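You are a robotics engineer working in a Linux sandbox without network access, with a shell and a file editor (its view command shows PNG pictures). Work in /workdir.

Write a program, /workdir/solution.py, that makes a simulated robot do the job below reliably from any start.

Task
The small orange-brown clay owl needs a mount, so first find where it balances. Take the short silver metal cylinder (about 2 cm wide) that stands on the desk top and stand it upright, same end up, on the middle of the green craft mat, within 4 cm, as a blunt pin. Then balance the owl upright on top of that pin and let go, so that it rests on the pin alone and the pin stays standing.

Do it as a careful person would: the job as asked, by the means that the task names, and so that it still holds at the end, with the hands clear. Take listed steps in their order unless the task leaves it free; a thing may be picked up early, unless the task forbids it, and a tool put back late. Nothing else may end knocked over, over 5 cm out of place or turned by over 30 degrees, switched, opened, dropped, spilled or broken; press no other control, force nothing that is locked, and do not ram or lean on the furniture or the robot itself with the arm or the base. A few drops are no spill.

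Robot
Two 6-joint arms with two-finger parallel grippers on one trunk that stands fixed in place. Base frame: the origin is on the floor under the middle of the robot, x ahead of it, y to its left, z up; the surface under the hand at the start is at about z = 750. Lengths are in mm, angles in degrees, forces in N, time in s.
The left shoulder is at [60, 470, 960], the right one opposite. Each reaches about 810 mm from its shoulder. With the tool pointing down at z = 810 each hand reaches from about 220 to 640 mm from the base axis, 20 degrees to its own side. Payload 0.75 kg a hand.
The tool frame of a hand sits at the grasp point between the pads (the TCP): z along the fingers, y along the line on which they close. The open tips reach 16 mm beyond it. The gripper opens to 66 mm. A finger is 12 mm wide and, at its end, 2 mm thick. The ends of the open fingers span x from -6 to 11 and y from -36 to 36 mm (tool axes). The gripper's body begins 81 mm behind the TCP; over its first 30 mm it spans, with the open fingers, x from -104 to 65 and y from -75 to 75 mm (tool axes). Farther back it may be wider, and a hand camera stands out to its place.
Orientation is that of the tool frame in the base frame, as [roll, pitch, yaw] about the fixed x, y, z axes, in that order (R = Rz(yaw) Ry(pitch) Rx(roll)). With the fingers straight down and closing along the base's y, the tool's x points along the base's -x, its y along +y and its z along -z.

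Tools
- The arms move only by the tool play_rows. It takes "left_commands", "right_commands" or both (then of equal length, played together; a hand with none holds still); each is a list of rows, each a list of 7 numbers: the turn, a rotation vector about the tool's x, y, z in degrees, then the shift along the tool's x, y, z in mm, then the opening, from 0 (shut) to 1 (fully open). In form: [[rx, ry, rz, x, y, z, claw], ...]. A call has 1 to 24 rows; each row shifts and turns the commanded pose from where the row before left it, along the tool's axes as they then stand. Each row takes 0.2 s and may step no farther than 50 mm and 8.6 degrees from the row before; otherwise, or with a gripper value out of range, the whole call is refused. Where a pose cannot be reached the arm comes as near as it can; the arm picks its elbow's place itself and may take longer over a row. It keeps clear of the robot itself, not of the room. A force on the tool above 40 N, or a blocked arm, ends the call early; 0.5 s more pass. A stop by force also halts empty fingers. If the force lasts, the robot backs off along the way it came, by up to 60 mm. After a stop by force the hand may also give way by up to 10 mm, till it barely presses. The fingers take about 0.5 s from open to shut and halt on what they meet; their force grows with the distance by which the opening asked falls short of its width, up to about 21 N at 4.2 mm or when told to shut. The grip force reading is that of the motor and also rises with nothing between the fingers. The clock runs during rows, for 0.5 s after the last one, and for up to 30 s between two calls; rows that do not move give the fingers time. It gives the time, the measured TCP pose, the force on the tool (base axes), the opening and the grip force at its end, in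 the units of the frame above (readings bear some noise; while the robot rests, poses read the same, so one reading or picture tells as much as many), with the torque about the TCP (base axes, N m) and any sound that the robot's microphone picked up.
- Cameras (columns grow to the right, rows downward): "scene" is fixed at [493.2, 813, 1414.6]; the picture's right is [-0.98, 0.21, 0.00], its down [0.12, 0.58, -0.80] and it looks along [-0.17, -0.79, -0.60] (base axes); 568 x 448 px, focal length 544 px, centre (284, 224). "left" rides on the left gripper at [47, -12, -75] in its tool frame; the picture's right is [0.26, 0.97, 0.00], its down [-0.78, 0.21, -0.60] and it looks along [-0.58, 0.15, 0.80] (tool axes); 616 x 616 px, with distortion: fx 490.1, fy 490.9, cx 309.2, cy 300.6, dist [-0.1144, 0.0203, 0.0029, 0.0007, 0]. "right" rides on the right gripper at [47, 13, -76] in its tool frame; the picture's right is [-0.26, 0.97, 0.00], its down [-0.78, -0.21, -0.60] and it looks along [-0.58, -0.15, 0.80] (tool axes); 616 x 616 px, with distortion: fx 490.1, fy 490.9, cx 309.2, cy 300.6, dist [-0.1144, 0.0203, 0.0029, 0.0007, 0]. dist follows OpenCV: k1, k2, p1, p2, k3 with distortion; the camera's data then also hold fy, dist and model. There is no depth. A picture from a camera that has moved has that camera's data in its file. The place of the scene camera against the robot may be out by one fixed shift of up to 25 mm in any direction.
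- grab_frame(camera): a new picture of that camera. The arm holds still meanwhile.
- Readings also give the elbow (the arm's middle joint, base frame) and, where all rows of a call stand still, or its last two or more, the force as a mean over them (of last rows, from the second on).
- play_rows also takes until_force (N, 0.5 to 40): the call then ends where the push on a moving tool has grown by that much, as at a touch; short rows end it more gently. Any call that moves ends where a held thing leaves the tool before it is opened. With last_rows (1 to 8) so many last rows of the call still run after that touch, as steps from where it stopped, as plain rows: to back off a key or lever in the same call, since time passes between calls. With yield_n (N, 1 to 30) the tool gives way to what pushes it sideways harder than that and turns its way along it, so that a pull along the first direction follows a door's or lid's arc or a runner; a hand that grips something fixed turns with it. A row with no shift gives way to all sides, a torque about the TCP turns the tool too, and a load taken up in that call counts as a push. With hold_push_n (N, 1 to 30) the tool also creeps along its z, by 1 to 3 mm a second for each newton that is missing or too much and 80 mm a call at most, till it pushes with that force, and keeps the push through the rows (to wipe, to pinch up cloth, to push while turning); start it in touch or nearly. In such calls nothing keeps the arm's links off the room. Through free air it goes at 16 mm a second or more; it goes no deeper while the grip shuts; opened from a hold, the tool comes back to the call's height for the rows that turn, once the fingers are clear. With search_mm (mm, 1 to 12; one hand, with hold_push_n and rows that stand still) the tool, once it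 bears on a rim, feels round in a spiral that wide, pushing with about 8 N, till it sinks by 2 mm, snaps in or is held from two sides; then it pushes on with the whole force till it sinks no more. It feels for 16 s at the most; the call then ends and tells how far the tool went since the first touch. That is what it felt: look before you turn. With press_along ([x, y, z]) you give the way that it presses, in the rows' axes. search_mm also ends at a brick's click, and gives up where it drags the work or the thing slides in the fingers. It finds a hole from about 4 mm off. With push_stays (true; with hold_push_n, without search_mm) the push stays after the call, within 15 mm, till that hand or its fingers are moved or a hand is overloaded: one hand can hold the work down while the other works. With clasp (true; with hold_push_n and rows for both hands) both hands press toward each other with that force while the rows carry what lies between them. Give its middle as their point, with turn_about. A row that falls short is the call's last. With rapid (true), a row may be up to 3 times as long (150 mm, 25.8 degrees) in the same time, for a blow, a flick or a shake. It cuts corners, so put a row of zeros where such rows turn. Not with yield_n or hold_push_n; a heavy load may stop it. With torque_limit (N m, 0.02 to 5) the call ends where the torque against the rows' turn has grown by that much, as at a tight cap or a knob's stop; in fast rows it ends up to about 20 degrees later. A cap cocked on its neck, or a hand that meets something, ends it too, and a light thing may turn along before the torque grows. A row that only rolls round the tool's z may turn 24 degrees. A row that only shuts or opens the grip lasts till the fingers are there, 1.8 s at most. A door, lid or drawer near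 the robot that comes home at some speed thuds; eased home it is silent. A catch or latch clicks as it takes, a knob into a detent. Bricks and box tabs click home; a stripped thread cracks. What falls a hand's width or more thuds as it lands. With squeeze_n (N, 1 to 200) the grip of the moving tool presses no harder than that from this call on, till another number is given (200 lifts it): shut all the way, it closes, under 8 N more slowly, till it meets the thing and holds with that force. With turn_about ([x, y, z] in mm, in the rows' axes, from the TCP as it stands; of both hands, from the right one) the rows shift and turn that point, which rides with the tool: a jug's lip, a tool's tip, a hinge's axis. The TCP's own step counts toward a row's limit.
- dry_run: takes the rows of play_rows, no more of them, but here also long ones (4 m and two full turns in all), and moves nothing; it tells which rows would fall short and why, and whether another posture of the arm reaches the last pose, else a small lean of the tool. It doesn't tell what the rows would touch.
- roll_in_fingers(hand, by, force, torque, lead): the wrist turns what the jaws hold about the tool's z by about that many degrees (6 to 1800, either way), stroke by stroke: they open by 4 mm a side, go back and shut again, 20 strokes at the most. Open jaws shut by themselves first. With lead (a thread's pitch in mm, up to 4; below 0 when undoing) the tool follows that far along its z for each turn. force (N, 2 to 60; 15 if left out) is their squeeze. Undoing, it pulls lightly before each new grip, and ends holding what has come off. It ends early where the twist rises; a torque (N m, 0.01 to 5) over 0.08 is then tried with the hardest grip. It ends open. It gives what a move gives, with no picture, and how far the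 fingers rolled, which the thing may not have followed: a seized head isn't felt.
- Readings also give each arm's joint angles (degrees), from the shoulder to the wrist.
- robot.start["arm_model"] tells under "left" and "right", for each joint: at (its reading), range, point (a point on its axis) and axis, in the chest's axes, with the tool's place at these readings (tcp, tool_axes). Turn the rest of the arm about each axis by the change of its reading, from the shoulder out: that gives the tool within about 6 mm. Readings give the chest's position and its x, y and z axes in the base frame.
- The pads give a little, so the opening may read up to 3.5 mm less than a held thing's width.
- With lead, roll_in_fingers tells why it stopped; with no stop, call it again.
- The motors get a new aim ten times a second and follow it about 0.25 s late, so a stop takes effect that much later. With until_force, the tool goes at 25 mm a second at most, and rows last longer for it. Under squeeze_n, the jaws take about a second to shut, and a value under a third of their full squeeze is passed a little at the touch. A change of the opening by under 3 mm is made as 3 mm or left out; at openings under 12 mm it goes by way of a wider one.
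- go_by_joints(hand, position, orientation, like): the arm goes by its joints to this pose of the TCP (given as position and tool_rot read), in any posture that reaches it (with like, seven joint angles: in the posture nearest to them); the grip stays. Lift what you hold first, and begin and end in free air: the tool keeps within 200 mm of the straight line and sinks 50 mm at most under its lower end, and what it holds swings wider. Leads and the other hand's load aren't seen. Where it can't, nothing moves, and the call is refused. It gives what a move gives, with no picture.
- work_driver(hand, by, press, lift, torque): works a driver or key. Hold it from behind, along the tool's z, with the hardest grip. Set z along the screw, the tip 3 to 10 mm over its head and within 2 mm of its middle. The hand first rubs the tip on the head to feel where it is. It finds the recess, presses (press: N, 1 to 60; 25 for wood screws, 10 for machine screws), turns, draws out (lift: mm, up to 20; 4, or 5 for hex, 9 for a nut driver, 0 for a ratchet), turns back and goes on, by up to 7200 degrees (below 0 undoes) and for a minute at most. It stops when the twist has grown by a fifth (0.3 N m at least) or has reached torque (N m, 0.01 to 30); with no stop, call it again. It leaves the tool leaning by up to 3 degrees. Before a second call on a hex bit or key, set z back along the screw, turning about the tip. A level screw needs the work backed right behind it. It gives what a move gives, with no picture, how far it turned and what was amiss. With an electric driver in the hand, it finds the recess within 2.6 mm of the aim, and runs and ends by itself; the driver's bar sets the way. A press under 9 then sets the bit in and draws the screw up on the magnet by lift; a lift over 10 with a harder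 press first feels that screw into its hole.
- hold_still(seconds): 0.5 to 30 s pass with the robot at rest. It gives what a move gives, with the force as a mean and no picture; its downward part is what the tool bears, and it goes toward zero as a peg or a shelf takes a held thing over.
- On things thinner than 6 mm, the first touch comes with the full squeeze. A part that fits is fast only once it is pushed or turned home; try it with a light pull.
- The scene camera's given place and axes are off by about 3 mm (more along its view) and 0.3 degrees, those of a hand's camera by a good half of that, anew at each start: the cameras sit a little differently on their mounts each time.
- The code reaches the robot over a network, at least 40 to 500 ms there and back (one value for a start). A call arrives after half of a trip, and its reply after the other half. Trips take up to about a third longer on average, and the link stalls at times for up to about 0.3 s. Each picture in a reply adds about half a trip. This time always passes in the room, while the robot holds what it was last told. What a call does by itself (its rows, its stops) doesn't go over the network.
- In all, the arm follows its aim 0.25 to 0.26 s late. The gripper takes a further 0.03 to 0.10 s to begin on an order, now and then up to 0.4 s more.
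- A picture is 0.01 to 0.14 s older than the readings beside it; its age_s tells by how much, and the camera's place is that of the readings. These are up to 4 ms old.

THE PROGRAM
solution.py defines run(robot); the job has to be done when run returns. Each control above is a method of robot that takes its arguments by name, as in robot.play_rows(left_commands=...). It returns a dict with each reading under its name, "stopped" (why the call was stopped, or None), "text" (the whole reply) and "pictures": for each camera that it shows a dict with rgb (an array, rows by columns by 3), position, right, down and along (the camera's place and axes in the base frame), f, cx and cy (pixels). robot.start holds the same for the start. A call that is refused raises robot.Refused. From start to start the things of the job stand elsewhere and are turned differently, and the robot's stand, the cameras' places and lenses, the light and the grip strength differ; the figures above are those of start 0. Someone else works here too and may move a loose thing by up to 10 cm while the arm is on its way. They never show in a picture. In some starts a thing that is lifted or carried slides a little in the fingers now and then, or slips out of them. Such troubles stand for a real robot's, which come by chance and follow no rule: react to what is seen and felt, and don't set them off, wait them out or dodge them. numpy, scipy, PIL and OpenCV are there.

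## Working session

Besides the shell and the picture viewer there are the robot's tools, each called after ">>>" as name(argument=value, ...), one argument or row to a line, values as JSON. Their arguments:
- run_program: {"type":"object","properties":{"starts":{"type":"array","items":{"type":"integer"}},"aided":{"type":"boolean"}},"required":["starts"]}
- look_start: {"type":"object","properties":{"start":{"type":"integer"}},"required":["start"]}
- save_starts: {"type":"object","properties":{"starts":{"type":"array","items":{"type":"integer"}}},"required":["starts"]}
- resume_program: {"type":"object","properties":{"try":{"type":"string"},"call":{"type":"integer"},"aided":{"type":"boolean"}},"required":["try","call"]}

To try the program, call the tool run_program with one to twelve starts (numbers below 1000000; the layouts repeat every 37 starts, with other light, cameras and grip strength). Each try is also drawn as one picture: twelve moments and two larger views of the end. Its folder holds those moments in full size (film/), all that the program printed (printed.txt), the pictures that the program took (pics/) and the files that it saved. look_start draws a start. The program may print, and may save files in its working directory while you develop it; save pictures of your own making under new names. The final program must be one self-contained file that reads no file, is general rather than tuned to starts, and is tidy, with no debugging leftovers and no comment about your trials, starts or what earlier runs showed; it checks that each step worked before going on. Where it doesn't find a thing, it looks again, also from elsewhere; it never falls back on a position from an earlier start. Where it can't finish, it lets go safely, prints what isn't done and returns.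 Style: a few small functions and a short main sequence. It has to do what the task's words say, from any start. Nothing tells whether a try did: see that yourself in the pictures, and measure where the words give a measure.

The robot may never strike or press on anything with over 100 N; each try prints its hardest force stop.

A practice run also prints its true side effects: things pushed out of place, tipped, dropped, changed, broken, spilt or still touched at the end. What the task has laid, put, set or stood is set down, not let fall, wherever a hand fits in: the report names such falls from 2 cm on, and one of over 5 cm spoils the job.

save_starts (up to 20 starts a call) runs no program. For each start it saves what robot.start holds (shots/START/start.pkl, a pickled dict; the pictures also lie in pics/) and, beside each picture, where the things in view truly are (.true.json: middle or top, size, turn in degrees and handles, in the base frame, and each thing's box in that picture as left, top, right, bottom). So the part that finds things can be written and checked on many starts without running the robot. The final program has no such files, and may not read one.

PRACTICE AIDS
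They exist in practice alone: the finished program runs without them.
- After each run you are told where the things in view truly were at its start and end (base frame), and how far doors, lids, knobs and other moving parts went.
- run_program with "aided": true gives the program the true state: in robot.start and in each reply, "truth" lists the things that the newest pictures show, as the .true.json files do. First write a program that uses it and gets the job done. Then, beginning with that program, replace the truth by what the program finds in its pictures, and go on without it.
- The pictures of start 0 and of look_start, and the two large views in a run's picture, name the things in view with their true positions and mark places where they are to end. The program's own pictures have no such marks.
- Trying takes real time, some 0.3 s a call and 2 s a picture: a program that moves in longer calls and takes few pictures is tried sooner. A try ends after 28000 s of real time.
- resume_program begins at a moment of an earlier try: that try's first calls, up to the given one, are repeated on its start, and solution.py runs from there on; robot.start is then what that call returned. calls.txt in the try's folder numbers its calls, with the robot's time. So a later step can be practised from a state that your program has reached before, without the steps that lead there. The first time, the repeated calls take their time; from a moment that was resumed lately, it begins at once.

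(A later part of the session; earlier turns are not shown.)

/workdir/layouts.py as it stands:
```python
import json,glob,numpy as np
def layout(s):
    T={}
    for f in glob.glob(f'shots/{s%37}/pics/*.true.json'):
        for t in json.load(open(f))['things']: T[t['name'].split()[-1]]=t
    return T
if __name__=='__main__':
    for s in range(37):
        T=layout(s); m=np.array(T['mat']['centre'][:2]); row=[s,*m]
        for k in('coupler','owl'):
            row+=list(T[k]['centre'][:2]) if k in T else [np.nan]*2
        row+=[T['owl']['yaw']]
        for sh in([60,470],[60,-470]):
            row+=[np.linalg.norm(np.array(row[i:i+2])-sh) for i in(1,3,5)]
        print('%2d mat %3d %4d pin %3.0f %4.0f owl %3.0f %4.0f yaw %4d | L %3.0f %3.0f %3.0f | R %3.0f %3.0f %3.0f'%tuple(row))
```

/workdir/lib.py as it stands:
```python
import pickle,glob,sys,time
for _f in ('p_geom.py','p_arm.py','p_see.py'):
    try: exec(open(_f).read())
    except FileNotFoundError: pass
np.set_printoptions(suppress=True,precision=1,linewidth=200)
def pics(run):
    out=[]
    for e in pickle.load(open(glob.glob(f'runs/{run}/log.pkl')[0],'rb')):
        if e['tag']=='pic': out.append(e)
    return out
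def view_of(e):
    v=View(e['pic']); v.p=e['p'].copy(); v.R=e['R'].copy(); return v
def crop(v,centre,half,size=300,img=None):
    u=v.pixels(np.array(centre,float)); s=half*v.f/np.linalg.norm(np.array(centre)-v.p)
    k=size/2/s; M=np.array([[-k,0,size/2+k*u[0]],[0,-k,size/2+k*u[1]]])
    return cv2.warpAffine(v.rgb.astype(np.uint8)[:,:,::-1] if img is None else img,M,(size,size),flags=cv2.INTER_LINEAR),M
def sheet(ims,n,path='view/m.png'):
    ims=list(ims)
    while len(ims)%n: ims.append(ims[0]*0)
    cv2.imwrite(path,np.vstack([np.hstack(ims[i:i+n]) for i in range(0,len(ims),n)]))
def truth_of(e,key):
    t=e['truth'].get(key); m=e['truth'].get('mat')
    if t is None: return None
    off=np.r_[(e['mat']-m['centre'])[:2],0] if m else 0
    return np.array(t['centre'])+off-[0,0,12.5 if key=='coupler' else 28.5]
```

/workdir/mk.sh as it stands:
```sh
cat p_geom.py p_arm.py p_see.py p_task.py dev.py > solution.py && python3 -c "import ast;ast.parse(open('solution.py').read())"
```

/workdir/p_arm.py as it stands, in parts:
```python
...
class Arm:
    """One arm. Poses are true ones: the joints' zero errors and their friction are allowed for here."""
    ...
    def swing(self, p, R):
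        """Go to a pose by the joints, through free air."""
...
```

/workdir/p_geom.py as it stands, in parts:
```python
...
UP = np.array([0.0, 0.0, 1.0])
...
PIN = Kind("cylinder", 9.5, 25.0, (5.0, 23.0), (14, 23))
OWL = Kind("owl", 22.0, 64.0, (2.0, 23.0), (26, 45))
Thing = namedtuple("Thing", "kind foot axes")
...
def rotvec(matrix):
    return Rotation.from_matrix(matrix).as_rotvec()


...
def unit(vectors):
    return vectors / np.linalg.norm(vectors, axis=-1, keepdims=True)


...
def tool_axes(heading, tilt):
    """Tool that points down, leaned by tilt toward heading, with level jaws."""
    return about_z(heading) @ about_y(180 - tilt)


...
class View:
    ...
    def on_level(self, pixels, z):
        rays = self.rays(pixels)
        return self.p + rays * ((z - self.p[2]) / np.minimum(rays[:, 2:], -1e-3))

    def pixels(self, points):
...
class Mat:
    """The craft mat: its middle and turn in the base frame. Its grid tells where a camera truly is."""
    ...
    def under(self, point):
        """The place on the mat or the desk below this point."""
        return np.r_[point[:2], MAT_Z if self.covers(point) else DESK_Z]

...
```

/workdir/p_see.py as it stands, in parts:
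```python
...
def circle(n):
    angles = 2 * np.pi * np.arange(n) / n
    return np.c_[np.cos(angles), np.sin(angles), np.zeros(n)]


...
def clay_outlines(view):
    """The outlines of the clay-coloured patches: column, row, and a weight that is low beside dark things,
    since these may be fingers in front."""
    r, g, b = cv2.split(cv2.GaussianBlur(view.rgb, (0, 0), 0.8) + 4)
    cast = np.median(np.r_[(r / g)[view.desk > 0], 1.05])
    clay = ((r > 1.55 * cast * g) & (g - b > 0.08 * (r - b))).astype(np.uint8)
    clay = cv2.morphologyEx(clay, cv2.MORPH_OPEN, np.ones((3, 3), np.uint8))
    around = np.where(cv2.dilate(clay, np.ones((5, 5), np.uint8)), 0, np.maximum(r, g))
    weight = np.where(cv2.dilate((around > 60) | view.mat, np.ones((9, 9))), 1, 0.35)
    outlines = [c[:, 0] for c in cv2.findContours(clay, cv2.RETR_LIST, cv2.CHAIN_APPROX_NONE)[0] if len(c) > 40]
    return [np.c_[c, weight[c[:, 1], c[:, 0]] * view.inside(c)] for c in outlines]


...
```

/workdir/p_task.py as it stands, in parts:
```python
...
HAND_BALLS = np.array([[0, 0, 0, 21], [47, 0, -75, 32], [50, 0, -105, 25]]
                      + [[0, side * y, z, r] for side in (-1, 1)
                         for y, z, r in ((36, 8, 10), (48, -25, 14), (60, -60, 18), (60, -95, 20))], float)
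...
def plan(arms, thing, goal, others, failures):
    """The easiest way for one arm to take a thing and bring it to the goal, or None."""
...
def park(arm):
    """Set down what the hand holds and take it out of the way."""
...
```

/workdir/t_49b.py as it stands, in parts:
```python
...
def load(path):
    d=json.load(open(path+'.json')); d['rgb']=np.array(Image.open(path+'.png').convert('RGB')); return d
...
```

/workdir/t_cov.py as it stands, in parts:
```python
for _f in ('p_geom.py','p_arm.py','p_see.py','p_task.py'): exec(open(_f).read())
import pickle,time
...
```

View /workdir/runs/035_start264/film.png

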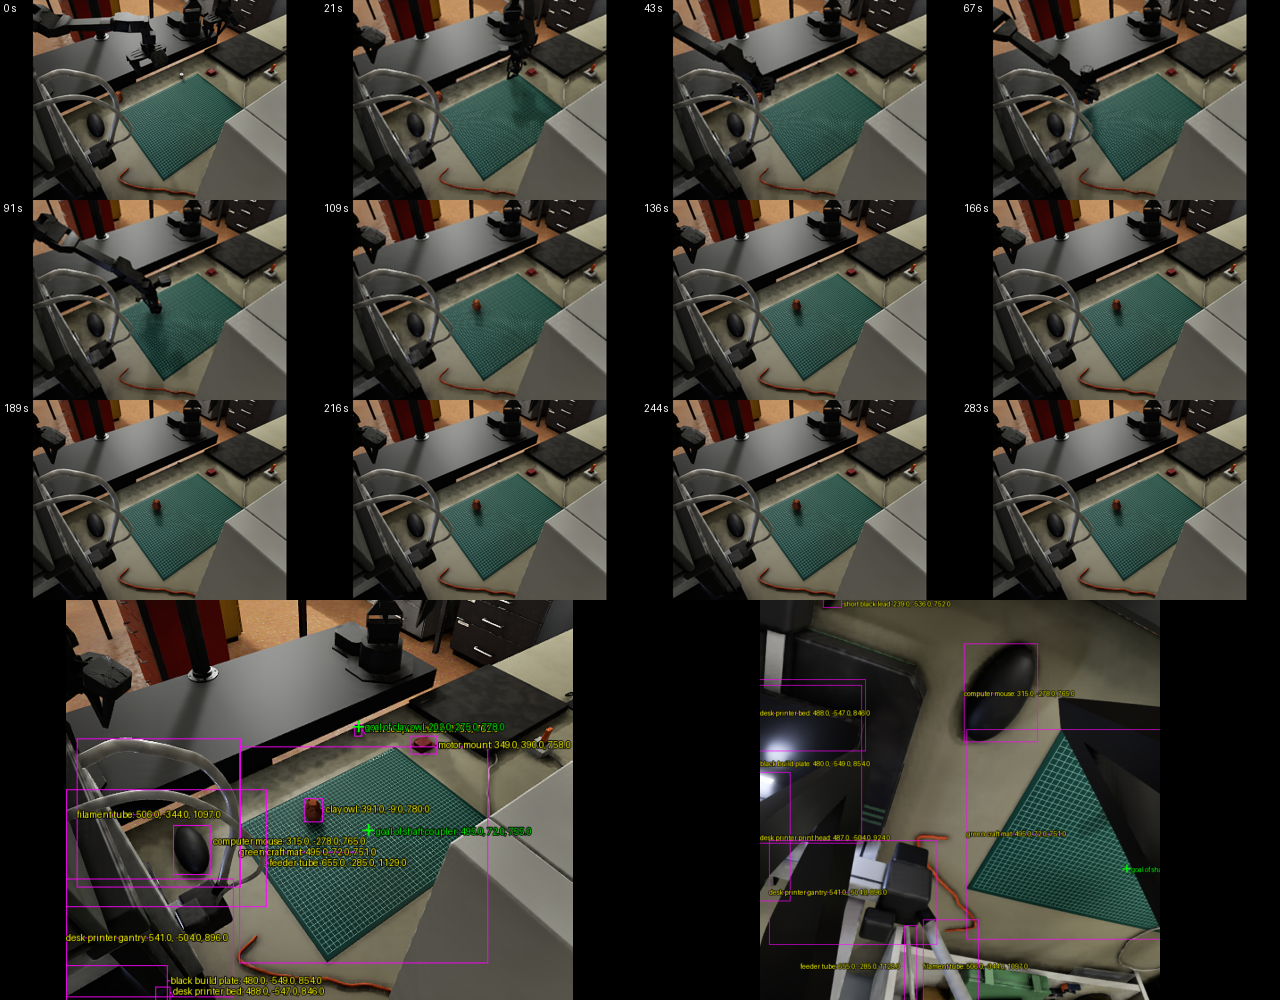

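```bash
cd /workdir && grep -nE 'TROUBLE|!!' -B5 -A3 runs/035_start41/say.txt | cut -c1-190 | head -60
```

```text
62-look 18 l grid [ 0.5 -0.  -0.  -0.5  2.2 -3.9] [ 4.2 -2.3 -1.8] {'coupler': ([536.0, 22.0, 764.0], 0), 'owl': ([332.0, -144.0, 778.0], 0)}
63-  find owl 0.93 ('err', array([0.8, 0.6, 0.1]))
64-    74.6 l go [311.2 -79.4 817.6] err [-0.5  0.7 -1.7] F [-7.3, 13.6, 5.6] w 65.7
65-look 19 l grid [ 0.5 -0.  -0.  -0.4  2.2 -4. ] [ 4.6 -2.2 -1.7] {'coupler': ([536.0, 22.0, 764.0], 0), 'owl': ([306.0, -93.0, 770.0], 100)}
66-  find owl 0.00 None
67:TROUBLE the owl is not where it was
68-    79.6 l go [300.3 -20.1 925.9] err [-0.5 -0.9  1.4] F [8.1, -14.9, -4.8] w 65.7
69-look 20 l grid [ 0.4 -0.  -0.  -0.4  2.1 -4. ] [ 6.7 -1.3 -0.2] {'coupler': ([536.0, 22.0, 764.0], 0), 'owl': ([281.0, -92.0, 766.0], 93)}
70-look 21 r grid [-0.1 -0.  -0.   2.2 -1.7  3.5] [-3.4 -6.1  1.6] {'coupler': ([536.0, 22.0, 764.0], 0), 'owl': ([281.0, -92.0, 766.0], 93)}
--
117-   168.0 r go [ 403.3 -113.   793.8] err [-0.1 -0.1 -1. ] F [-11.9, -8.8, 4.0] w 38.8
118-look 34 r grid [-0.2 -0.1 -0.1  2.2 -1.5  3.3] [-2.2 -6.1 -0.7] {'coupler': ([536.0, 22.0, 764.0], 0), 'owl': ([412.0, -109.0, 796.0], 0)}
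119-  held owl w 38.8 slid [ 1.7 -0.   0. ] foot z 16.1 lean 1 sc 0.89 ('err', array([0.7, 0.1, 0.6]), 0)
120-   171.0 r go [423.1 -97.9 793.9] err [ 0.9 -0.1  0.1] F [-15.7, -10.5, 4.5] w 36.6
121-look 35 r grid [-0.4 -0.  -0.   2.2 -1.5  3.1] [-2.8 -5.2  0.1] {'coupler': ([536.0, 22.0, 764.0], 0), 'owl': ([433.0, -95.0, 781.0], 2)}
122:TROUBLE the owl has slid in the fingers
123-  held owl w 36.6 slid [  1.2  -1.  -16. ] foot z 1.0 lean 2 sc 0.92 ('err', array([ 1.2, -0.1,  0.5]), 2)
124-   173.7 r go [424.  -98.4 792.4] err [0.6 0.3 1.1] F [-6.7, -5.9, 5.6] w 36.6
125-   178.5 r go [ 443.1 -154.4  903.3] err [0.6 0.1 2.3] F [2.6, 2.3, -6.5] w 65.7
--
136-look 39 l grid [ 0.4 -0.  -0.  -0.4  2.1 -4. ] [ 5.  -2.6 -1.9] {'coupler': ([536.0, 22.0, 764.0], 0), 'owl': ([433.0, -95.0, 780.0], 0)}
137-  find owl 0.96 ('err', array([ 1.1,  0.1, -0.3]))
138-   197.5 l go [409.1 -71.  786.2] err [ 0.  -1.5  1.4] F [-11.8, 18.8, 4.6] w 65.7
139-look 40 l grid [ 0.5 -0.  -0.  -0.4  2.1 -4. ] [ 4.6 -2.5 -1.6] {'coupler': ([536.0, 22.0, 764.0], 0), 'owl': ([433.0, -95.0, 780.0], 0)}
140-  find owl 0.00 None
141:TROUBLE the owl is not where it was
142-   202.6 l go [378.8 -20.4 897.7] err [-0.9  1.8 -0.6] F [11.2, -18.2, -2.4] w 65.7
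143-look 41 l grid [ 0.5 -0.  -0.  -0.4  2.1 -4. ] [ 6.5 -1.7 -0.3] {'coupler': ([536.0, 22.0, 764.0], 0), 'owl': ([433.0, -95.0, 780.0], 0)}
144-look 42 r grid [-0.3 -0.1 -0.1  2.2 -1.5  3.2] [-3.9 -5.1  1.1] {'coupler': ([536.0, 22.0, 764.0], 0), 'owl': ([433.0, -95.0, 780.0], 0)}
--
153-look 44 l grid [ 0.5  0.   0.  -0.4  2.1 -4. ] [ 4.6 -2.8 -1.4] {'coupler': ([536.0, 22.0, 764.0], 0), 'owl': ([433.0, -95.0, 780.0], 0)}
154-  find owl 0.95 ('err', array([ 1.1,  0.1, -0.3]))
155-   222.0 l go [409.1 -71.  786.2] err [-0.5 -0.9  0.1] F [-12.0, 18.7, 4.1] w 65.7
156-look 45 l grid [ 0.5  0.   0.  -0.4  2.1 -4. ] [ 4.5 -2.8 -1.1] {'coupler': ([536.0, 22.0, 764.0], 0), 'owl': ([433.0, -95.0, 780.0], 0)}
157-  find owl 0.00 None
158:TROUBLE the owl is not where it was
159-   227.0 l go [378.6 -20.  896.6] err [ 0.1 -0.1 -0.6] F [11.4, -17.8, -3.7] w 65.7
160-look 46 l grid [ 0.5  0.   0.  -0.4  2.1 -4. ] [ 6.8 -1.4 -0.1] {'coupler': ([536.0, 22.0, 764.0], 0), 'owl': ([433.0, -95.0, 780.0], 0)}
161-look 47 r grid [-0.3 -0.1 -0.1  2.2 -1.5  3.2] [-4.  -4.8  1.1] {'coupler': ([536.0, 22.0, 764.0], 0), 'owl': ([433.0, -95.0, 780.0], 0)}
--
170-look 49 l grid [ 0.5 -0.  -0.  -0.4  2.2 -4. ] [ 4.4 -3.2 -1.3] {'coupler': ([536.0, 22.0, 764.0], 0), 'owl': ([433.0, -95.0, 780.0], 0)}
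171-  find owl 0.96 ('err', array([0.8, 0.6, 0. ]))
172-   246.6 l go [404.5 -73.4 786.5] err [ 0.3 -1.6  0.8] F [-12.3, 19.1, 4.5] w 65.7
173-look 50 l grid [ 0.6 -0.  -0.  -0.5  2.2 -3.9] [ 4.2 -3.2 -1.5] {'coupler': ([536.0, 22.0, 764.0], 0), 'owl': ([433.0, -95.0, 780.0], 0)}
174-  find owl 0.00 None
175:TROUBLE the owl is not where it was
176-   251.7 l go [366.5 -29.  897.2] err [ 0.8 -0.9  0.9] F [12.0, -17.1, -3.1] w 65.7
177-look 51 l grid [ 0.6 -0.  -0.  -0.4  2.2 -4. ] [ 6.8 -1.9 -0.5] {'coupler': ([536.0, 22.0, 764.0], 0), 'owl': ([433.0, -95.0, 780.0], 0)}
178-look 52 r grid [-0.3 -0.1 -0.1  2.2 -1.4  3.2] [-4.1 -4.7  1. ] {'coupler': ([536.0, 22.0, 764.0], 0), 'owl': ([433.0, -95.0, 780.0], 0)}
--
187-look 54 l grid [ 0.6  0.   0.  -0.4  2.2 -4. ] [ 4.1 -3.3 -1.3] {'coupler': ([536.0, 22.0, 764.0], 0), 'owl': ([433.0, -95.0, 780.0], 0)}
188-  find owl 0.94 ('err', array([ 1.1,  0.1, -0.4]))
189-   270.9 l go [409.1 -70.9 786.1] err [ 0.7 -0.7  0.9] F [-12.6, 18.7, 3.9] w 65.7
190-look 55 l grid [ 0.6  0.   0.  -0.4  2.2 -4. ] [ 3.8 -3.4 -1.5] {'coupler': ([536.0, 22.0, 764.0], 0), 'owl': ([433.0, -95.0, 780.0], 0)}
191-  find owl 0.00 None
192:TROUBLE the owl is not where it was
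193-   276.0 l go [379.5 -20.  896.9] err [-1.4 -0.3  0.2] F [11.5, -18.2, -3.0] w 65.7
194-look 56 l grid [ 0.6  0.   0.  -0.4  2.2 -4. ] [ 6.6 -2.  -0.3] {'coupler': ([536.0, 22.0, 764.0], 0), 'owl': ([433.0, -95.0, 780.0], 0)}
195-look 57 r grid [-0.3 -0.1 -0.1  2.2 -1.4  3.3] [-4.  -4.9  0.7] {'coupler': ([536.0, 22.0, 764.0], 0), 'owl': ([433.0, -95.0, 780.0], 0)}
--
```

```bash
cd /workdir && cat > t_41.py <<'EOF'
from lib import *
P=pics('035_start41')
ims=[]
for i in (18,19,20,39,40,50):
    e=P[i]; v=view_of(e); im=e['pic']['rgb'][:,:,::-1].copy()
    for o in clay_outlines(v):
        for x,y,w in o: im[int(y),int(x)]=(255,255,0) if w==1 else (255,0,0)
        near=np.r_[truth_of(e,'owl')[:2],752]
        middle = v.on_level(o[:, :2].mean(0), near[2] + 28)[0]
        size = np.sqrt(cv2.contourArea(np.float32(o[:, :2]))) * np.linalg.norm(middle - v.p) / v.f
        print(i,len(o),'size %.1f'%size,middle-near)
    cv2.putText(im,str(i),(10,30),0,1,(0,255,255),2); ims.append(cv2.resize(im,(500,500),interpolation=cv2.INTER_AREA))
sheet(ims,3)
EOF
python3 t_41.py; sed -n 52,66p runs/035_start41/say.txt | cut -c1-170; grep -n "" runs/035_start41/calls.txt | awk '$2>66 && $2<80'
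```

```text
18 343 size 40.4 [ 2.   0.1 28. ]
19 74 size 9.7 [ 281.2 -142.2   28. ]
19 501 size 34.7 [ 1.4  9.3 28. ]
20 292 size 34.0 [ 392.1 -143.7   28. ]
20 72 size 19.0 [ -84.1 -112.8   28. ]
20 127 size 40.4 [ 0.6 24.1 28. ]
39 452 size 24.4 [ 182.  -115.7   28. ]
39 511 size 45.9 [ 4.3 -5.6 28. ]
40 44 size 2.9 [ 16.9 -26.3  28. ]
40 1064 size 59.7 [ 33.9 -22.8  28. ]
50 48 size 6.9 [252.4 -42.9  28. ]
50 1091 size 60.1 [ 38.5 -17.7  28. ]
    51.7 l go [523.6  22.7 777.2] err [ 0.3 -0.  -0.7] F [-6.4, 5.5, 2.8] w 17.7
    53.1 l go [523.9  22.7 771.2] err [-0.7  0.7  1.9] F [-15.1, 12.8, 7.6] w 17.7
    58.2 l go [480.9  65.6 879.9] err [ 0.5 -1.   3.1] F [16.1, -17.0, -4.4] w 65.7
look 16 l grid [ 0.6 -0.1 -0.1 -0.5  2.3 -3.9] [ 6.6 -1.8 -0.7] {'coupler': ([536.0, 22.0, 764.0], 0), 'owl': ([332.0, -144.0, 778.0], 0)}
look 17 r grid [-0.1 -0.  -0.   2.2 -1.7  3.5] [-3.6 -6.1  1.6] {'coupler': ([536.0, 22.0, 764.0], 0), 'owl': ([332.0, -144.0, 778.0], 0)}
  find cylinder 1.04 ('err', array([ 1.5, -0.8, -0.5]))
  find cylinder 1.01 ('err', array([ 1.1,  1.6, -0.5]))
  find owl 0.87 ('err', array([1. , 1.2, 0.9]))
  find owl 0.91 ('err', array([ 0.7, -0.7,  1.1]))
plan owl [ 322.7 -146.7  750.6] left tilt 31 heading -80 -64 via [0. 0. 0.]
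look 18 l grid [ 0.5 -0.  -0.  -0.5  2.2 -3.9] [ 4.2 -2.3 -1.8] {'coupler': ([536.0, 22.0, 764.0], 0), 'owl': ([332.0, -144.0, 778.0], 0)}
  find owl 0.93 ('err', array([0.8, 0.6, 0.1]))
    74.6 l go [311.2 -79.4 817.6] err [-0.5  0.7 -1.7] F [-7.3, 13.6, 5.6] w 65.7
look 19 l grid [ 0.5 -0.  -0.  -0.4  2.2 -4. ] [ 4.6 -2.2 -1.7] {'coupler': ([536.0, 22.0, 764.0], 0), 'owl': ([306.0, -93.0, 770.0], 100)}
  find owl 0.00 None
71:71 66.1 s go_by_joints
72:72 66.2 s grab_frame
73:73 67.8 s go_by_joints
74:74 71.4 s go_by_joints
75:75 71.6 s grab_frame
76:76 72.3 s dry_run
77:77 74.6 s play_rows
78:78 74.7 s grab_frame
79:79 75.9 s play_rows
80:80 76.0 s dry_run
81:81 79.6 s play_rows
```

View /workdir/view/m.png

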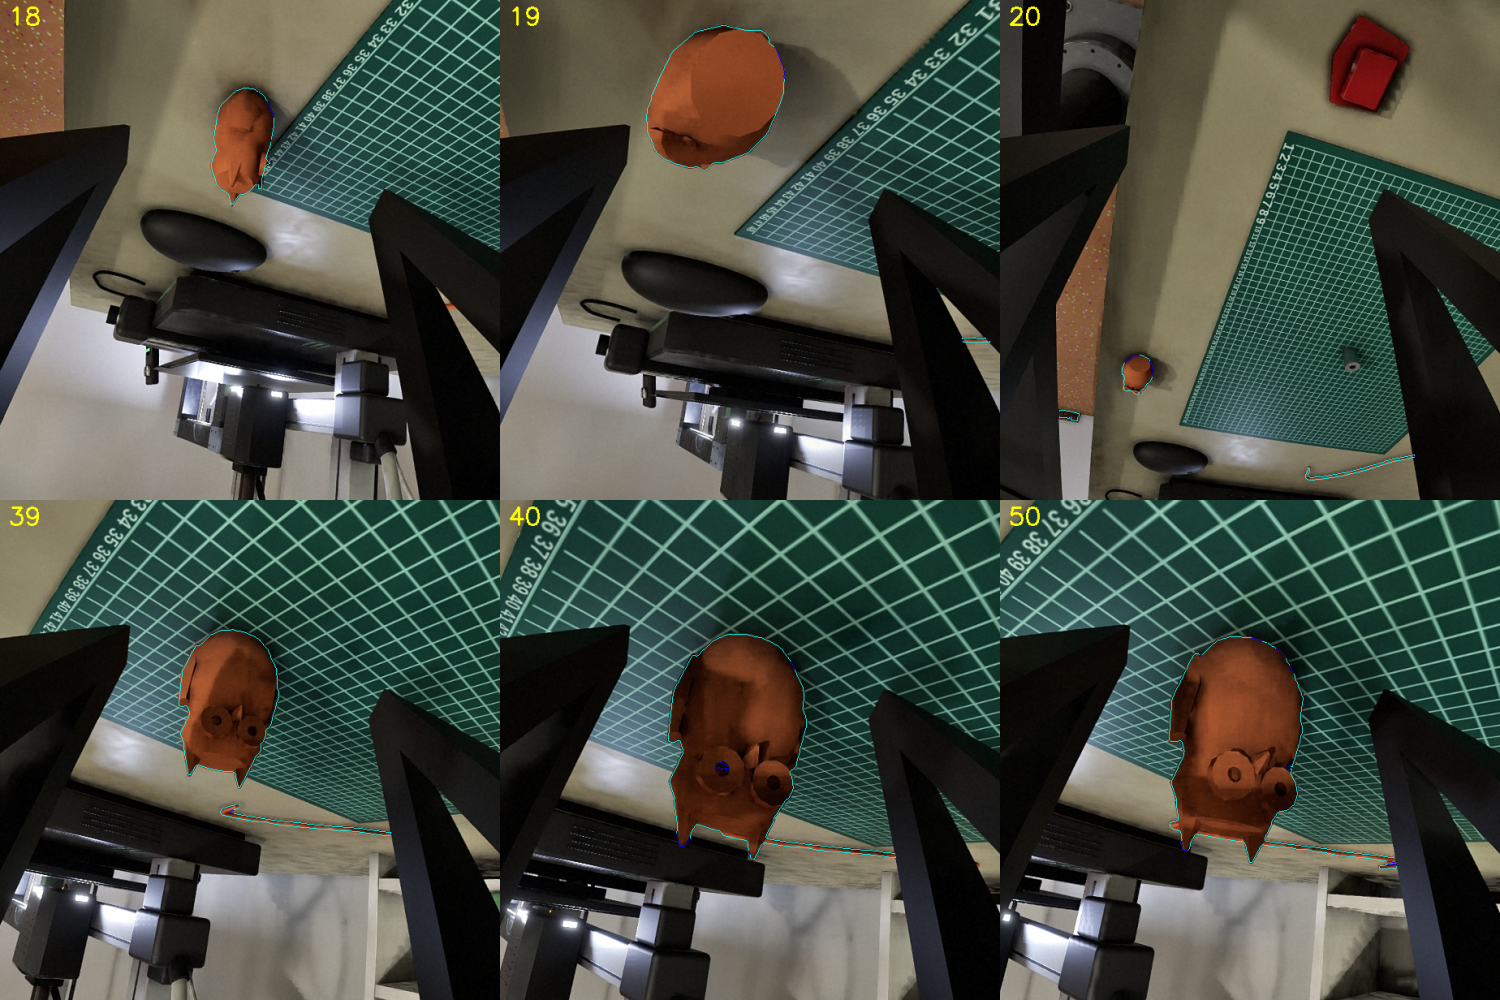

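```bash
cd /workdir && python3 - <<'EOF'
s=open('p_see.py').read()
s=s.replace('''    clay = cv2.morphologyEx(clay, cv2.MORPH_OPEN, np.ones((3, 3), np.uint8))
''','''    bulk = cv2.dilate(cv2.erode(clay, np.ones((11, 11))), np.ones((41, 41)))       # leaves out thin leads
    clay = cv2.morphologyEx(clay, cv2.MORPH_OPEN, np.ones((3, 3))) & bulk
''')
open('p_see.py','w').write(s)
EOF
python3 t_41.py; cat > t_cov2.py <<'EOF'
for _f in ('p_geom.py','p_arm.py','p_see.py','p_task.py'): exec(open(_f).read())
import pickle,time,sys
class R_: start=pickle.load(open('shots/0/start.pkl','rb'))
arms=[Arm(R_,h) for h in('left','right')]
mat=Mat(np.array([495,72.]),0)
kind=PIN if sys.argv[1]=='pin' else OWL
ys=range(0,401,50)
print('     ',*['%4d'%y for y in ys])
for x in (175,185,195,205,215,230,260):
    s='x %3d'%x
    for y in ys:
        t=Thing(kind,np.array([x,y,750.]),np.eye(3))
        r=plan(arms,t,mat.middle+(0 if kind is PIN else 25)*UP,[],0); c=''
        if r is None: r=plan(arms,t,mat.under(mat.middle + 130 * unit(t.foot - mat.middle)),[],0); c='p'
        s+=' %4s'%('.' if r is None else c+r.arm.hand[0].upper()+'%d'%round(np.degrees(np.arccos(-r.approach[0][1][2,2]))))
    print(s,flush=True)
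EOF
(python3 t_cov2.py pin > /tmp/c1.txt &  python3 t_cov2.py owl > /tmp/c2.txt; wait); cat /tmp/c1.txt /tmp/c2.txt; python3 layouts.py | cut -c1-60; cat probe.py | head -60
```

```text
18 343 size 40.4 [ 2.   0.1 28. ]
19 501 size 34.7 [ 1.4  9.3 28. ]
20 127 size 40.4 [ 0.6 24.1 28. ]
39 511 size 45.9 [ 4.3 -5.6 28. ]
40 44 size 2.9 [ 16.9 -26.3  28. ]
40 781 size 50.9 [ 10.6 -12.5  28. ]
50 806 size 51.2 [ 13.8 -11.3  28. ]
         0   50  100  150  200  250  300  350  400
x 175    .    .    .    .    .    .    .    .    .
x 185    .    .    .    .    .    .    .    .    .
x 195    .    .    .    .    .    .    .    .    .
x 205  L22  L22  L22  L22  L22  L22  L22  L22    .
x 215  L22  L22  L22  L22  L22  L22  L22  L22  L22
x 230  L22  L22  L22  L22  L22  L22  L22  L22  L22
x 260  L22  L22  L22  L22  L22  L22  L22  L22  L22
         0   50  100  150  200  250  300  350  400
x 175    .    .    .    .    .    .    .    .    .
x 185    .    .    .    .    .    .    .    .    .
x 195    .    .    .    .    .    .    .    .    .
x 205  L22  L22  L22  L22  L22  L22  L22    .    .
x 215  L22  L22  L22  L22  L22  L22  L22  L22    .
x 230  L22  L22  L22  L22  L22  L22  L22  L22  L22
x 260  L22  L22  L22  L22  L22  L22  L22  L22  L22
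 0 mat 545  122 pin 258  193 owl 309 -136 yaw  101 | L 597 3
 1 mat 595  -28 pin 308  151 owl 327 -147 yaw -112 | L 731 4
 2 mat 545   22 pin 265   97 owl 250 -233 yaw -133 | L 660 4
 3 mat 495   22 pin 225  208 owl 255 -159 yaw  148 | L 624 3
 4 mat 545   22 pin 303  169 owl 332 -144 yaw  110 | L 660 3
 5 mat 495   72 pin 286  226 owl 244 -127 yaw  114 | L 590 3
 6 mat 545   72 pin 315  152 owl 292 -146 yaw  -48 | L 627 4
 7 mat 545  -28 pin 339   27 owl 306 -200 yaw  -13 | L 695 5
 8 mat 595   22 pin 376  156 owl 340 -165 yaw  131 | L 698 4
 9 mat 595   72 pin 303  187 owl 373 -127 yaw  -40 | L 667 3
10 mat 545   22 pin 251   31 owl 327 -146 yaw  -78 | L 660 4
11 mat 595   22 pin 341  106 owl 347 -149 yaw  -68 | L 698 4
12 mat 545   22 pin 243   86 owl 278  -75 yaw   23 | L 660 4
13 mat 545   22 pin 285  147 owl 268   35 yaw  169 | L 660 3
14 mat 545  -78 pin 253   48 owl 316 -273 yaw  179 | L 732 4
15 mat 495  -28 pin 253   86 owl 235  -35 yaw   51 | L 661 4
16 mat 545   22 pin 288  168 owl 268 -142 yaw    9 | L 660 3
17 mat 495   22 pin 227   93 owl 213 -145 yaw -141 | L 624 4
18 mat 545  -78 pin 247   86 owl 320 -329 yaw -171 | L 732 4
19 mat 545   72 pin 304  175 owl 293 -160 yaw -157 | L 627 3
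20 mat 495  122 pin 227  159 owl 230 -108 yaw  144 | L 557 3
21 mat 595  -78 pin 327  -18 owl 383 -241 yaw  164 | L 766 5
22 mat 495   72 pin 271   57 owl 257  -21 yaw  -69 | L 590 4
23 mat 595   72 pin 352  236 owl 342 -165 yaw  -96 | L 667 3
24 mat 595  -28 pin 394   69 owl 341 -262 yaw -122 | L 731 5
25 mat 595  -28 pin 374   93 owl 317 -183 yaw  152 | L 731 4
26 mat 545  -28 pin 311  132 owl 331   -6 yaw  -80 | L 695 4
27 mat 595   72 pin 348  146 owl 376  -64 yaw  -89 | L 667 4
28 mat 545  -78 pin 297  108 owl 272 -181 yaw  -42 | L 732 4
29 mat 545   22 pin 316  170 owl 272 -230 yaw    2 | L 660 3
30 mat 545   22 pin 248  142 owl 300  -48 yaw  -45 | L 660 3
31 mat 545   22 pin 255  199 owl 263 -195 yaw -105 | L 660 3
32 mat 545  -28 pin 311   64 owl 252 -135 yaw -158 | L 695 4
33 mat 545   22 pin 306   66 owl 299   12 yaw  -63 | L 660 4
34 mat 495   72 pin 215   63 owl 238  -30 yaw   75 | L 590 4
35 mat 495   72 pin 263  100 owl 277  -85 yaw  149 | L 590 4
36 mat 545  -78 pin 238   63 owl 257 -167 yaw -124 | L 732 4
def run(robot):
    robot=Spy(robot)
    try: scan(robot)
    finally: pickle.dump(LOG,open('log.pkl','wb'))
def scan(robot):
    T=robot.truth; mat=Mat(np.array(T['mat']['centre']),0)
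    L,Rr=Arm(robot,'left'),Arm(robot,'right')
    L.look(mat); Rr.look(mat)
    L.go((np.array([330,300,1000.]),tool_axes(-60,10)))
    owl=np.array(T['owl']['centre']); R=tool_axes(100,35); f=about_z(100)[:,0]
    g=owl+[0,0,2]
    Rr.go((g-f*70+UP*100,R),(g-f*70+UP*40,R)); Rr.look(mat)
    Rr.settle(g-f*30+UP*15,R); Rr.look(mat)
    Rr.settle(g,R); Rr.look(mat)
    Rr.grip(0,squeeze_n=12); print(Rr.width(),Rr.reading['right_finger_force']); Rr.look(mat)
    Rr.go((g+UP*12,R),step=6); Rr.look(mat)
    spot=np.array([mat.middle[0]-90,0,g[2]+2]); R=tool_axes(80,35); f=about_z(80)[:,0]
    Rr.go((spot+UP*10,R),step=15); Rr.look(mat)
    np.set_printoptions(precision=2)
    def show(tag): print(tag,Rr.joints()-inverse('right',*Rr.command),Rr.pose()[0]-spot,Rr.reading['right_contact_force'])
    show('arrive')
    for i in range(6): Rr.play([np.zeros(6)]); show('zero')
    for i in range(4): Rr.reading=robot.hold_still(seconds=.5); show('hold')
    for i in range(3): Rr.reading=robot.play_rows(left_commands=[[0,0,0,0,0,0,1]]); show('other')
    for dz in(6,3,1,-1,-3):
        Rr.go((spot+UP*dz,R))
    Rr.look(mat)
    Rr.grip(66); Rr.look(mat)
    Rr.go((spot-f*40+UP*15,R),step=10); Rr.look(mat)
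    for arm,azs in((Rr,(75,115)),(L,(-75,-95,-115))):
        for az in azs:
            f=about_z(az)[:,0]
            arm.go((spot-f*70+UP*90,tool_axes(az,20)))
            arm.go((spot-f*65+UP*3,tool_axes(az,40))); arm.look(mat)
            arm.go((spot-f*50+UP*55,tool_axes(az,10))); arm.look(mat)
            arm.go((spot-f*70+UP*90,tool_axes(az,20)))
        if arm is Rr: arm.go((np.array([330,-300,1000.]),tool_axes(60,10)))
```

```bash
cd /workdir && cat > x_stand.py <<'EOF'


def run(robot):
    arm = Arm(robot, 'left')
    park(arm); park(Arm(robot, 'right'))
    def ask(p, R):
        p0, R0 = arm.command
        return robot.dry_run(left_commands=[np.r_[np.degrees(rotvec(R0.T @ R)), (p - p0) @ R0, 1].tolist()])
    first = True
    for y in (50, 275):
      for heading in (-180, -150, -120, -90):
        for tilt in (10, 22, 40, 55):
            R = tool_axes(heading, tilt)
            try: arm.swing(np.array([290., y, 860.]), R)
            except Trouble as t: print(y, heading, tilt, 'no swing'); continue
            out = []
            for z in (773, 800, 840, 900):
                lo, hi = 100, 260
                if ask(np.array([hi, y, z]), R).get('left hand would fall short'): out.append('  -'); continue
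                while hi - lo > 3:
                    mid = (lo + hi) / 2; r = ask(np.array([mid, y, z]), R)
                    if r.get('left hand would fall short'): lo = mid; last = r
                    else: hi = mid
                p = np.array([hi, y, z]); balls = p + HAND_BALLS[:, :3] @ R.T
                out.append('%3.0f(%3.0f)' % (hi, (balls[:, 0] - HAND_BALLS[:, 3]).min()))
                if first: print(last['text'][:400]); first = False
            print(y, heading, tilt, *out, str(last.get('left hand would fall short'))[-60:])
EOF
cat p_geom.py p_arm.py p_see.py p_task.py x_stand.py > solution.py
```

```text
(no output)
```

>>> run_program(
  starts=[264],
  aided=true,
)

```text
start 264: the program ran to its end; ended at 285 s after 924 calls; force stops 0; side effects: none; picture: runs/036_start264/film.png
truly, at the start (base frame, mm): shaft coupler middle [286.0, 226.0, 762.0], turned 59.0 degrees; green craft mat middle [495.0, 72.0, 751.0], turned -90.0 degrees; clay owl middle [244.0, -127.0, 778.0], turned 114.0 degrees; motor mount middle [349.0, 390.0, 758.0], turned -90.0 degrees; computer mouse middle [315.0, -278.0, 765.0], turned -96.0 degrees; filament tube middle [506.0, -344.0, 1097.0]; laptop lid middle [340.0, 670.0, 774.0], turned to -0.0 degrees (shut 0.0, open 115.0); usb stick middle [550.0, 630.0, 803.0], turned -90.0 degrees; laptop middle [340.0, 670.0, 758.0], turned -90.0 degrees; usb hub middle [550.0, 630.0, 765.0], turned -90.0 degrees; usb cable middle [694.0, 424.0, 753.0]; feeder tube middle [655.0, -285.0, 1129.0]; orange test lead middle [694.0, -210.0, 753.0]
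truly, at the end (base frame, mm): shaft coupler middle [286.0, 226.0, 762.0], turned 59.0 degrees; green craft mat middle [495.0, 72.0, 751.0], turned -90.0 degrees; clay owl middle [244.0, -127.0, 778.0], turned 114.0 degrees; motor mount middle [349.0, 390.0, 758.0], turned -90.0 degrees; filament tube middle [506.0, -344.0, 1097.0]; computer mouse middle [315.0, -278.0, 765.0], turned -96.0 degrees; desk printer print head middle [487.0, -504.0, 924.0], slid to 0.0 (shut 0.0, open 140.0); short black lead middle [239.0, -536.0, 752.0]; desk printer gantry middle [541.0, -504.0, 896.0], slid to -0.0 (shut 0.0, open 240.0); black build plate middle [480.0, -549.0, 854.0], turned -90.0 degrees; desk printer bed middle [488.0, -547.0, 846.0], slid to 0.0 (shut 0.0, open 110.0); laptop lid middle [340.0, 670.0, 774.0], turned to -0.0 degrees (shut 0.0, open 115.0); laptop middle [340.0, 670.0, 758.0], turned -90.0 degrees; feeder tube middle [655.0, -285.0, 1129.0]; usb cable middle [694.0, 424.0, 753.0]; usb stick middle [550.0, 630.0, 803.0], turned -90.0 degrees
truly, parts that move: laptop lid turns from 0 (shut) to 115 (open) degrees: -0 at the start, -0 to -0 on the way, -0 at the end; desk printer gantry slides from 0 (shut) to 240 (open) mm: -0 at the start, -0 to -0 on the way, -0 at the end; desk printer bed slides from 0 (shut) to 110 (open) mm: 0 at the start, 0 to 0 on the way, 0 at the end; desk printer print head slides from 0 (shut) to 140 (open) mm: 0 at the start, 0 to 0 on the way, 0 at the end
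e base axes)
50 -120 22 230(171) 228(169) 212(154) 102( 44) l turned by [14.0, 24.0, -11.0] degrees about the base axes)
50 -120 40 222(172) 222(172) 215(164) 102( 52) l turned by [11.0, 20.0, -19.0] degrees about the base axes)
50 -120 55 218(172) 218(172) 215(170) 102( 57) ol turned by [9.0, 15.0, -25.0] degrees about the base axes)
50 -90 10 238(158) 235(155) 218(138) 102( 22) ool turned by [0.0, 30.0, -5.0] degrees about the base axes)
50 -90 22 238(158) 238(158) 218(138) 102( 22) ol turned by [0.0, 28.0, -11.0] degrees about the base axes)
50 -90 40 255(175) 238(158) 220(140) 102( 22) ol turned by [0.0, 11.0, -10.0] degrees about the base axes)
50 -90 55 255(175) 252(172) 222(142) 102( 22) ool turned by [0.0, 9.0, -12.0] degrees about the base axes)
275 -180 10 195(174) 190(169) 185(164) 102( 82) 0 degrees; no clear posture reaches the last pose from here)
275 -180 22 185(164) 185(164) 185(164) 102( 82) 0 degrees; no clear posture reaches the last pose from here)
275 -180 40 185(164) 190(169) 188(166) 102( 82) ool turned by [0.0, -30.0, 0.0] degrees about the base axes)
275 -180 55 188(166) 192(172) 190(169) 102( 82) ool turned by [0.0, -30.0, 0.0] degrees about the base axes)
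275 -150 10 222(184) 218(179) 200(161) 102( 64) ol turned by [26.0, 15.0, -5.0] degrees about the base axes)
275 -150 22 212(182) 210(179) 202(172) 102( 72) l turned by [24.0, 14.0, -11.0] degrees about the base axes)
275 -150 40 202(170) 205(173) 205(173) 102( 70) ol turned by [10.0, 6.0, -10.0] degrees about the base axes)
275 -150 55 205(171) 208(174) 208(174) 102( 69) ool turned by [7.0, 4.0, -12.0] degrees about the base axes)
275 -120 10 238(173) 232(168) 212(148) 102( 38) ol turned by [15.0, 26.0, -5.0] degrees about the base axes)
275 -120 22 230(171) 228(169) 212(154) 102( 44) l turned by [14.0, 24.0, -11.0] degrees about the base axes)
275 -120 40 225(174) 222(172) 215(164) 102( 52) l turned by [11.0, 20.0, -19.0] degrees about the base axes)
275 -120 55 218(172) 218(172) 215(170) 102( 57) ol turned by [9.0, 15.0, -25.0] degrees about the base axes)
275 -90 10 238(158) 235(155) 218(138) 102( 22) ool turned by [0.0, 30.0, -5.0] degrees about the base axes)
275 -90 22 238(158) 238(158) 218(138) 102( 22) ol turned by [0.0, 28.0, -11.0] degrees about the base axes)
275 -90 40 255(175) 238(158) 220(140) 102( 22) ol turned by [0.0, 11.0, -10.0] degrees about the base axes)
275 -90 55   - 252(172) 222(142) 108( 28) ool turned by [0.0, 9.0, -12.0] degrees about the base axes)
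```

```bash
cd /workdir && sh mk.sh; head -22 runs/036_start264/printed.txt | cut -c1-420; cat > t_slab.py <<'EOF'
from lib import *
P=pics('035_start264')
ims=[]
for i in (2,3,4,7,8,9):
    e=P[i]; v=view_of(e); im=e['pic']['rgb'][:,:,::-1].copy()
    im=np.uint8(255*(im/255.)**0.55)
    off=(e['mat']-e['truth']['mat']['centre'])[:2] if 'mat' in e['truth'] else np.array([-10,8])
    for x,z,c in ((160,750,(0,255,0)),(165,760,(255,0,0)),(165,800,(0,0,255)),(165,840,(0,255,255))):
        pts=np.array([[x+off[0],y,z] for y in range(-400,400,8)],float)
        ok=((pts-v.p)@v.R)[:,2]>20
        for u in v.pixels(pts[ok]): cv2.circle(im,tuple(int(a) for a in u),1,c,-1)
    ims.append(cv2.resize(im,(520,520),interpolation=cv2.INTER_AREA))
sheet(ims,3)
EOF
python3 t_slab.py
```

```text
left hand would fall short: row 1 (row 1: the arm would meet the robot's body; short by 4.0 mm and 0.0 degrees; no clear posture reaches the last pose from here; it does with the tool turned by [-10.0, 11.0, 2.0] degrees about the base axes)
50 -180 10 195(174) 190(169) 182(162) 102( 82) 0 degrees; no clear posture reaches the last pose from here)
50 -180 22 185(164) 185(164) 185(164) 102( 82) 0 degrees; no clear posture reaches the last pose from here)
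50 -180 40 185(164) 190(169) 188(166) 102( 82) ool turned by [0.0, -30.0, 0.0] degrees about the base axes)
50 -180 55 188(166) 192(172) 190(169) 102( 82) ool turned by [0.0, -30.0, 0.0] degrees about the base axes)
50 -150 10 222(184) 218(179) 200(161) 102( 64) ol turned by [26.0, 15.0, -5.0] degrees about the base axes)
50 -150 22 210(179) 210(179) 202(172) 102( 72) l turned by [24.0, 14.0, -11.0] degrees about the base axes)
50 -150 40 202(170) 205(173) 205(173) 102( 70) ol turned by [10.0, 6.0, -10.0] degrees about the base axes)
50 -150 55 205(171) 208(174) 208(174) 102( 69) ool turned by [7.0, 4.0, -12.0] degrees about the base axes)
50 -120 10 238(173) 232(168) 212(148) 102( 38) ol turned by [15.0, 26.0, -5.0] degrees about the base axes)
50 -120 22 230(171) 228(169) 212(154) 102( 44) l turned by [14.0, 24.0, -11.0] degrees about the base axes)
50 -120 40 222(172) 222(172) 215(164) 102( 52) l turned by [11.0, 20.0, -19.0] degrees about the base axes)
50 -120 55 218(172) 218(172) 215(170) 102( 57) ol turned by [9.0, 15.0, -25.0] degrees about the base axes)
50 -90 10 238(158) 235(155) 218(138) 102( 22) ool turned by [0.0, 30.0, -5.0] degrees about the base axes)
50 -90 22 238(158) 238(158) 218(138) 102( 22) ol turned by [0.0, 28.0, -11.0] degrees about the base axes)
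50 -90 40 255(175) 238(158) 220(140) 102( 22) ol turned by [0.0, 11.0, -10.0] degrees about the base axes)
50 -90 55 255(175) 252(172) 222(142) 102( 22) ool turned by [0.0, 9.0, -12.0] degrees about the base axes)
275 -180 10 195(174) 190(169) 185(164) 102( 82) 0 degrees; no clear posture reaches the last pose from here)
275 -180 22 185(164) 185(164) 185(164) 102( 82) 0 degrees; no clear posture reaches the last pose from here)
275 -180 40 185(164) 190(169) 188(166) 102( 82) ool turned by [0.0, -30.0, 0.0] degrees about the base axes)
275 -180 55 188(166) 192(172) 190(169) 102( 82) ool turned by [0.0, -30.0, 0.0] degrees about the base axes)
275 -150 10 222(184) 218(179) 200(161) 102( 64) ol turned by [26.0, 15.0, -5.0] degrees about the base axes)
```

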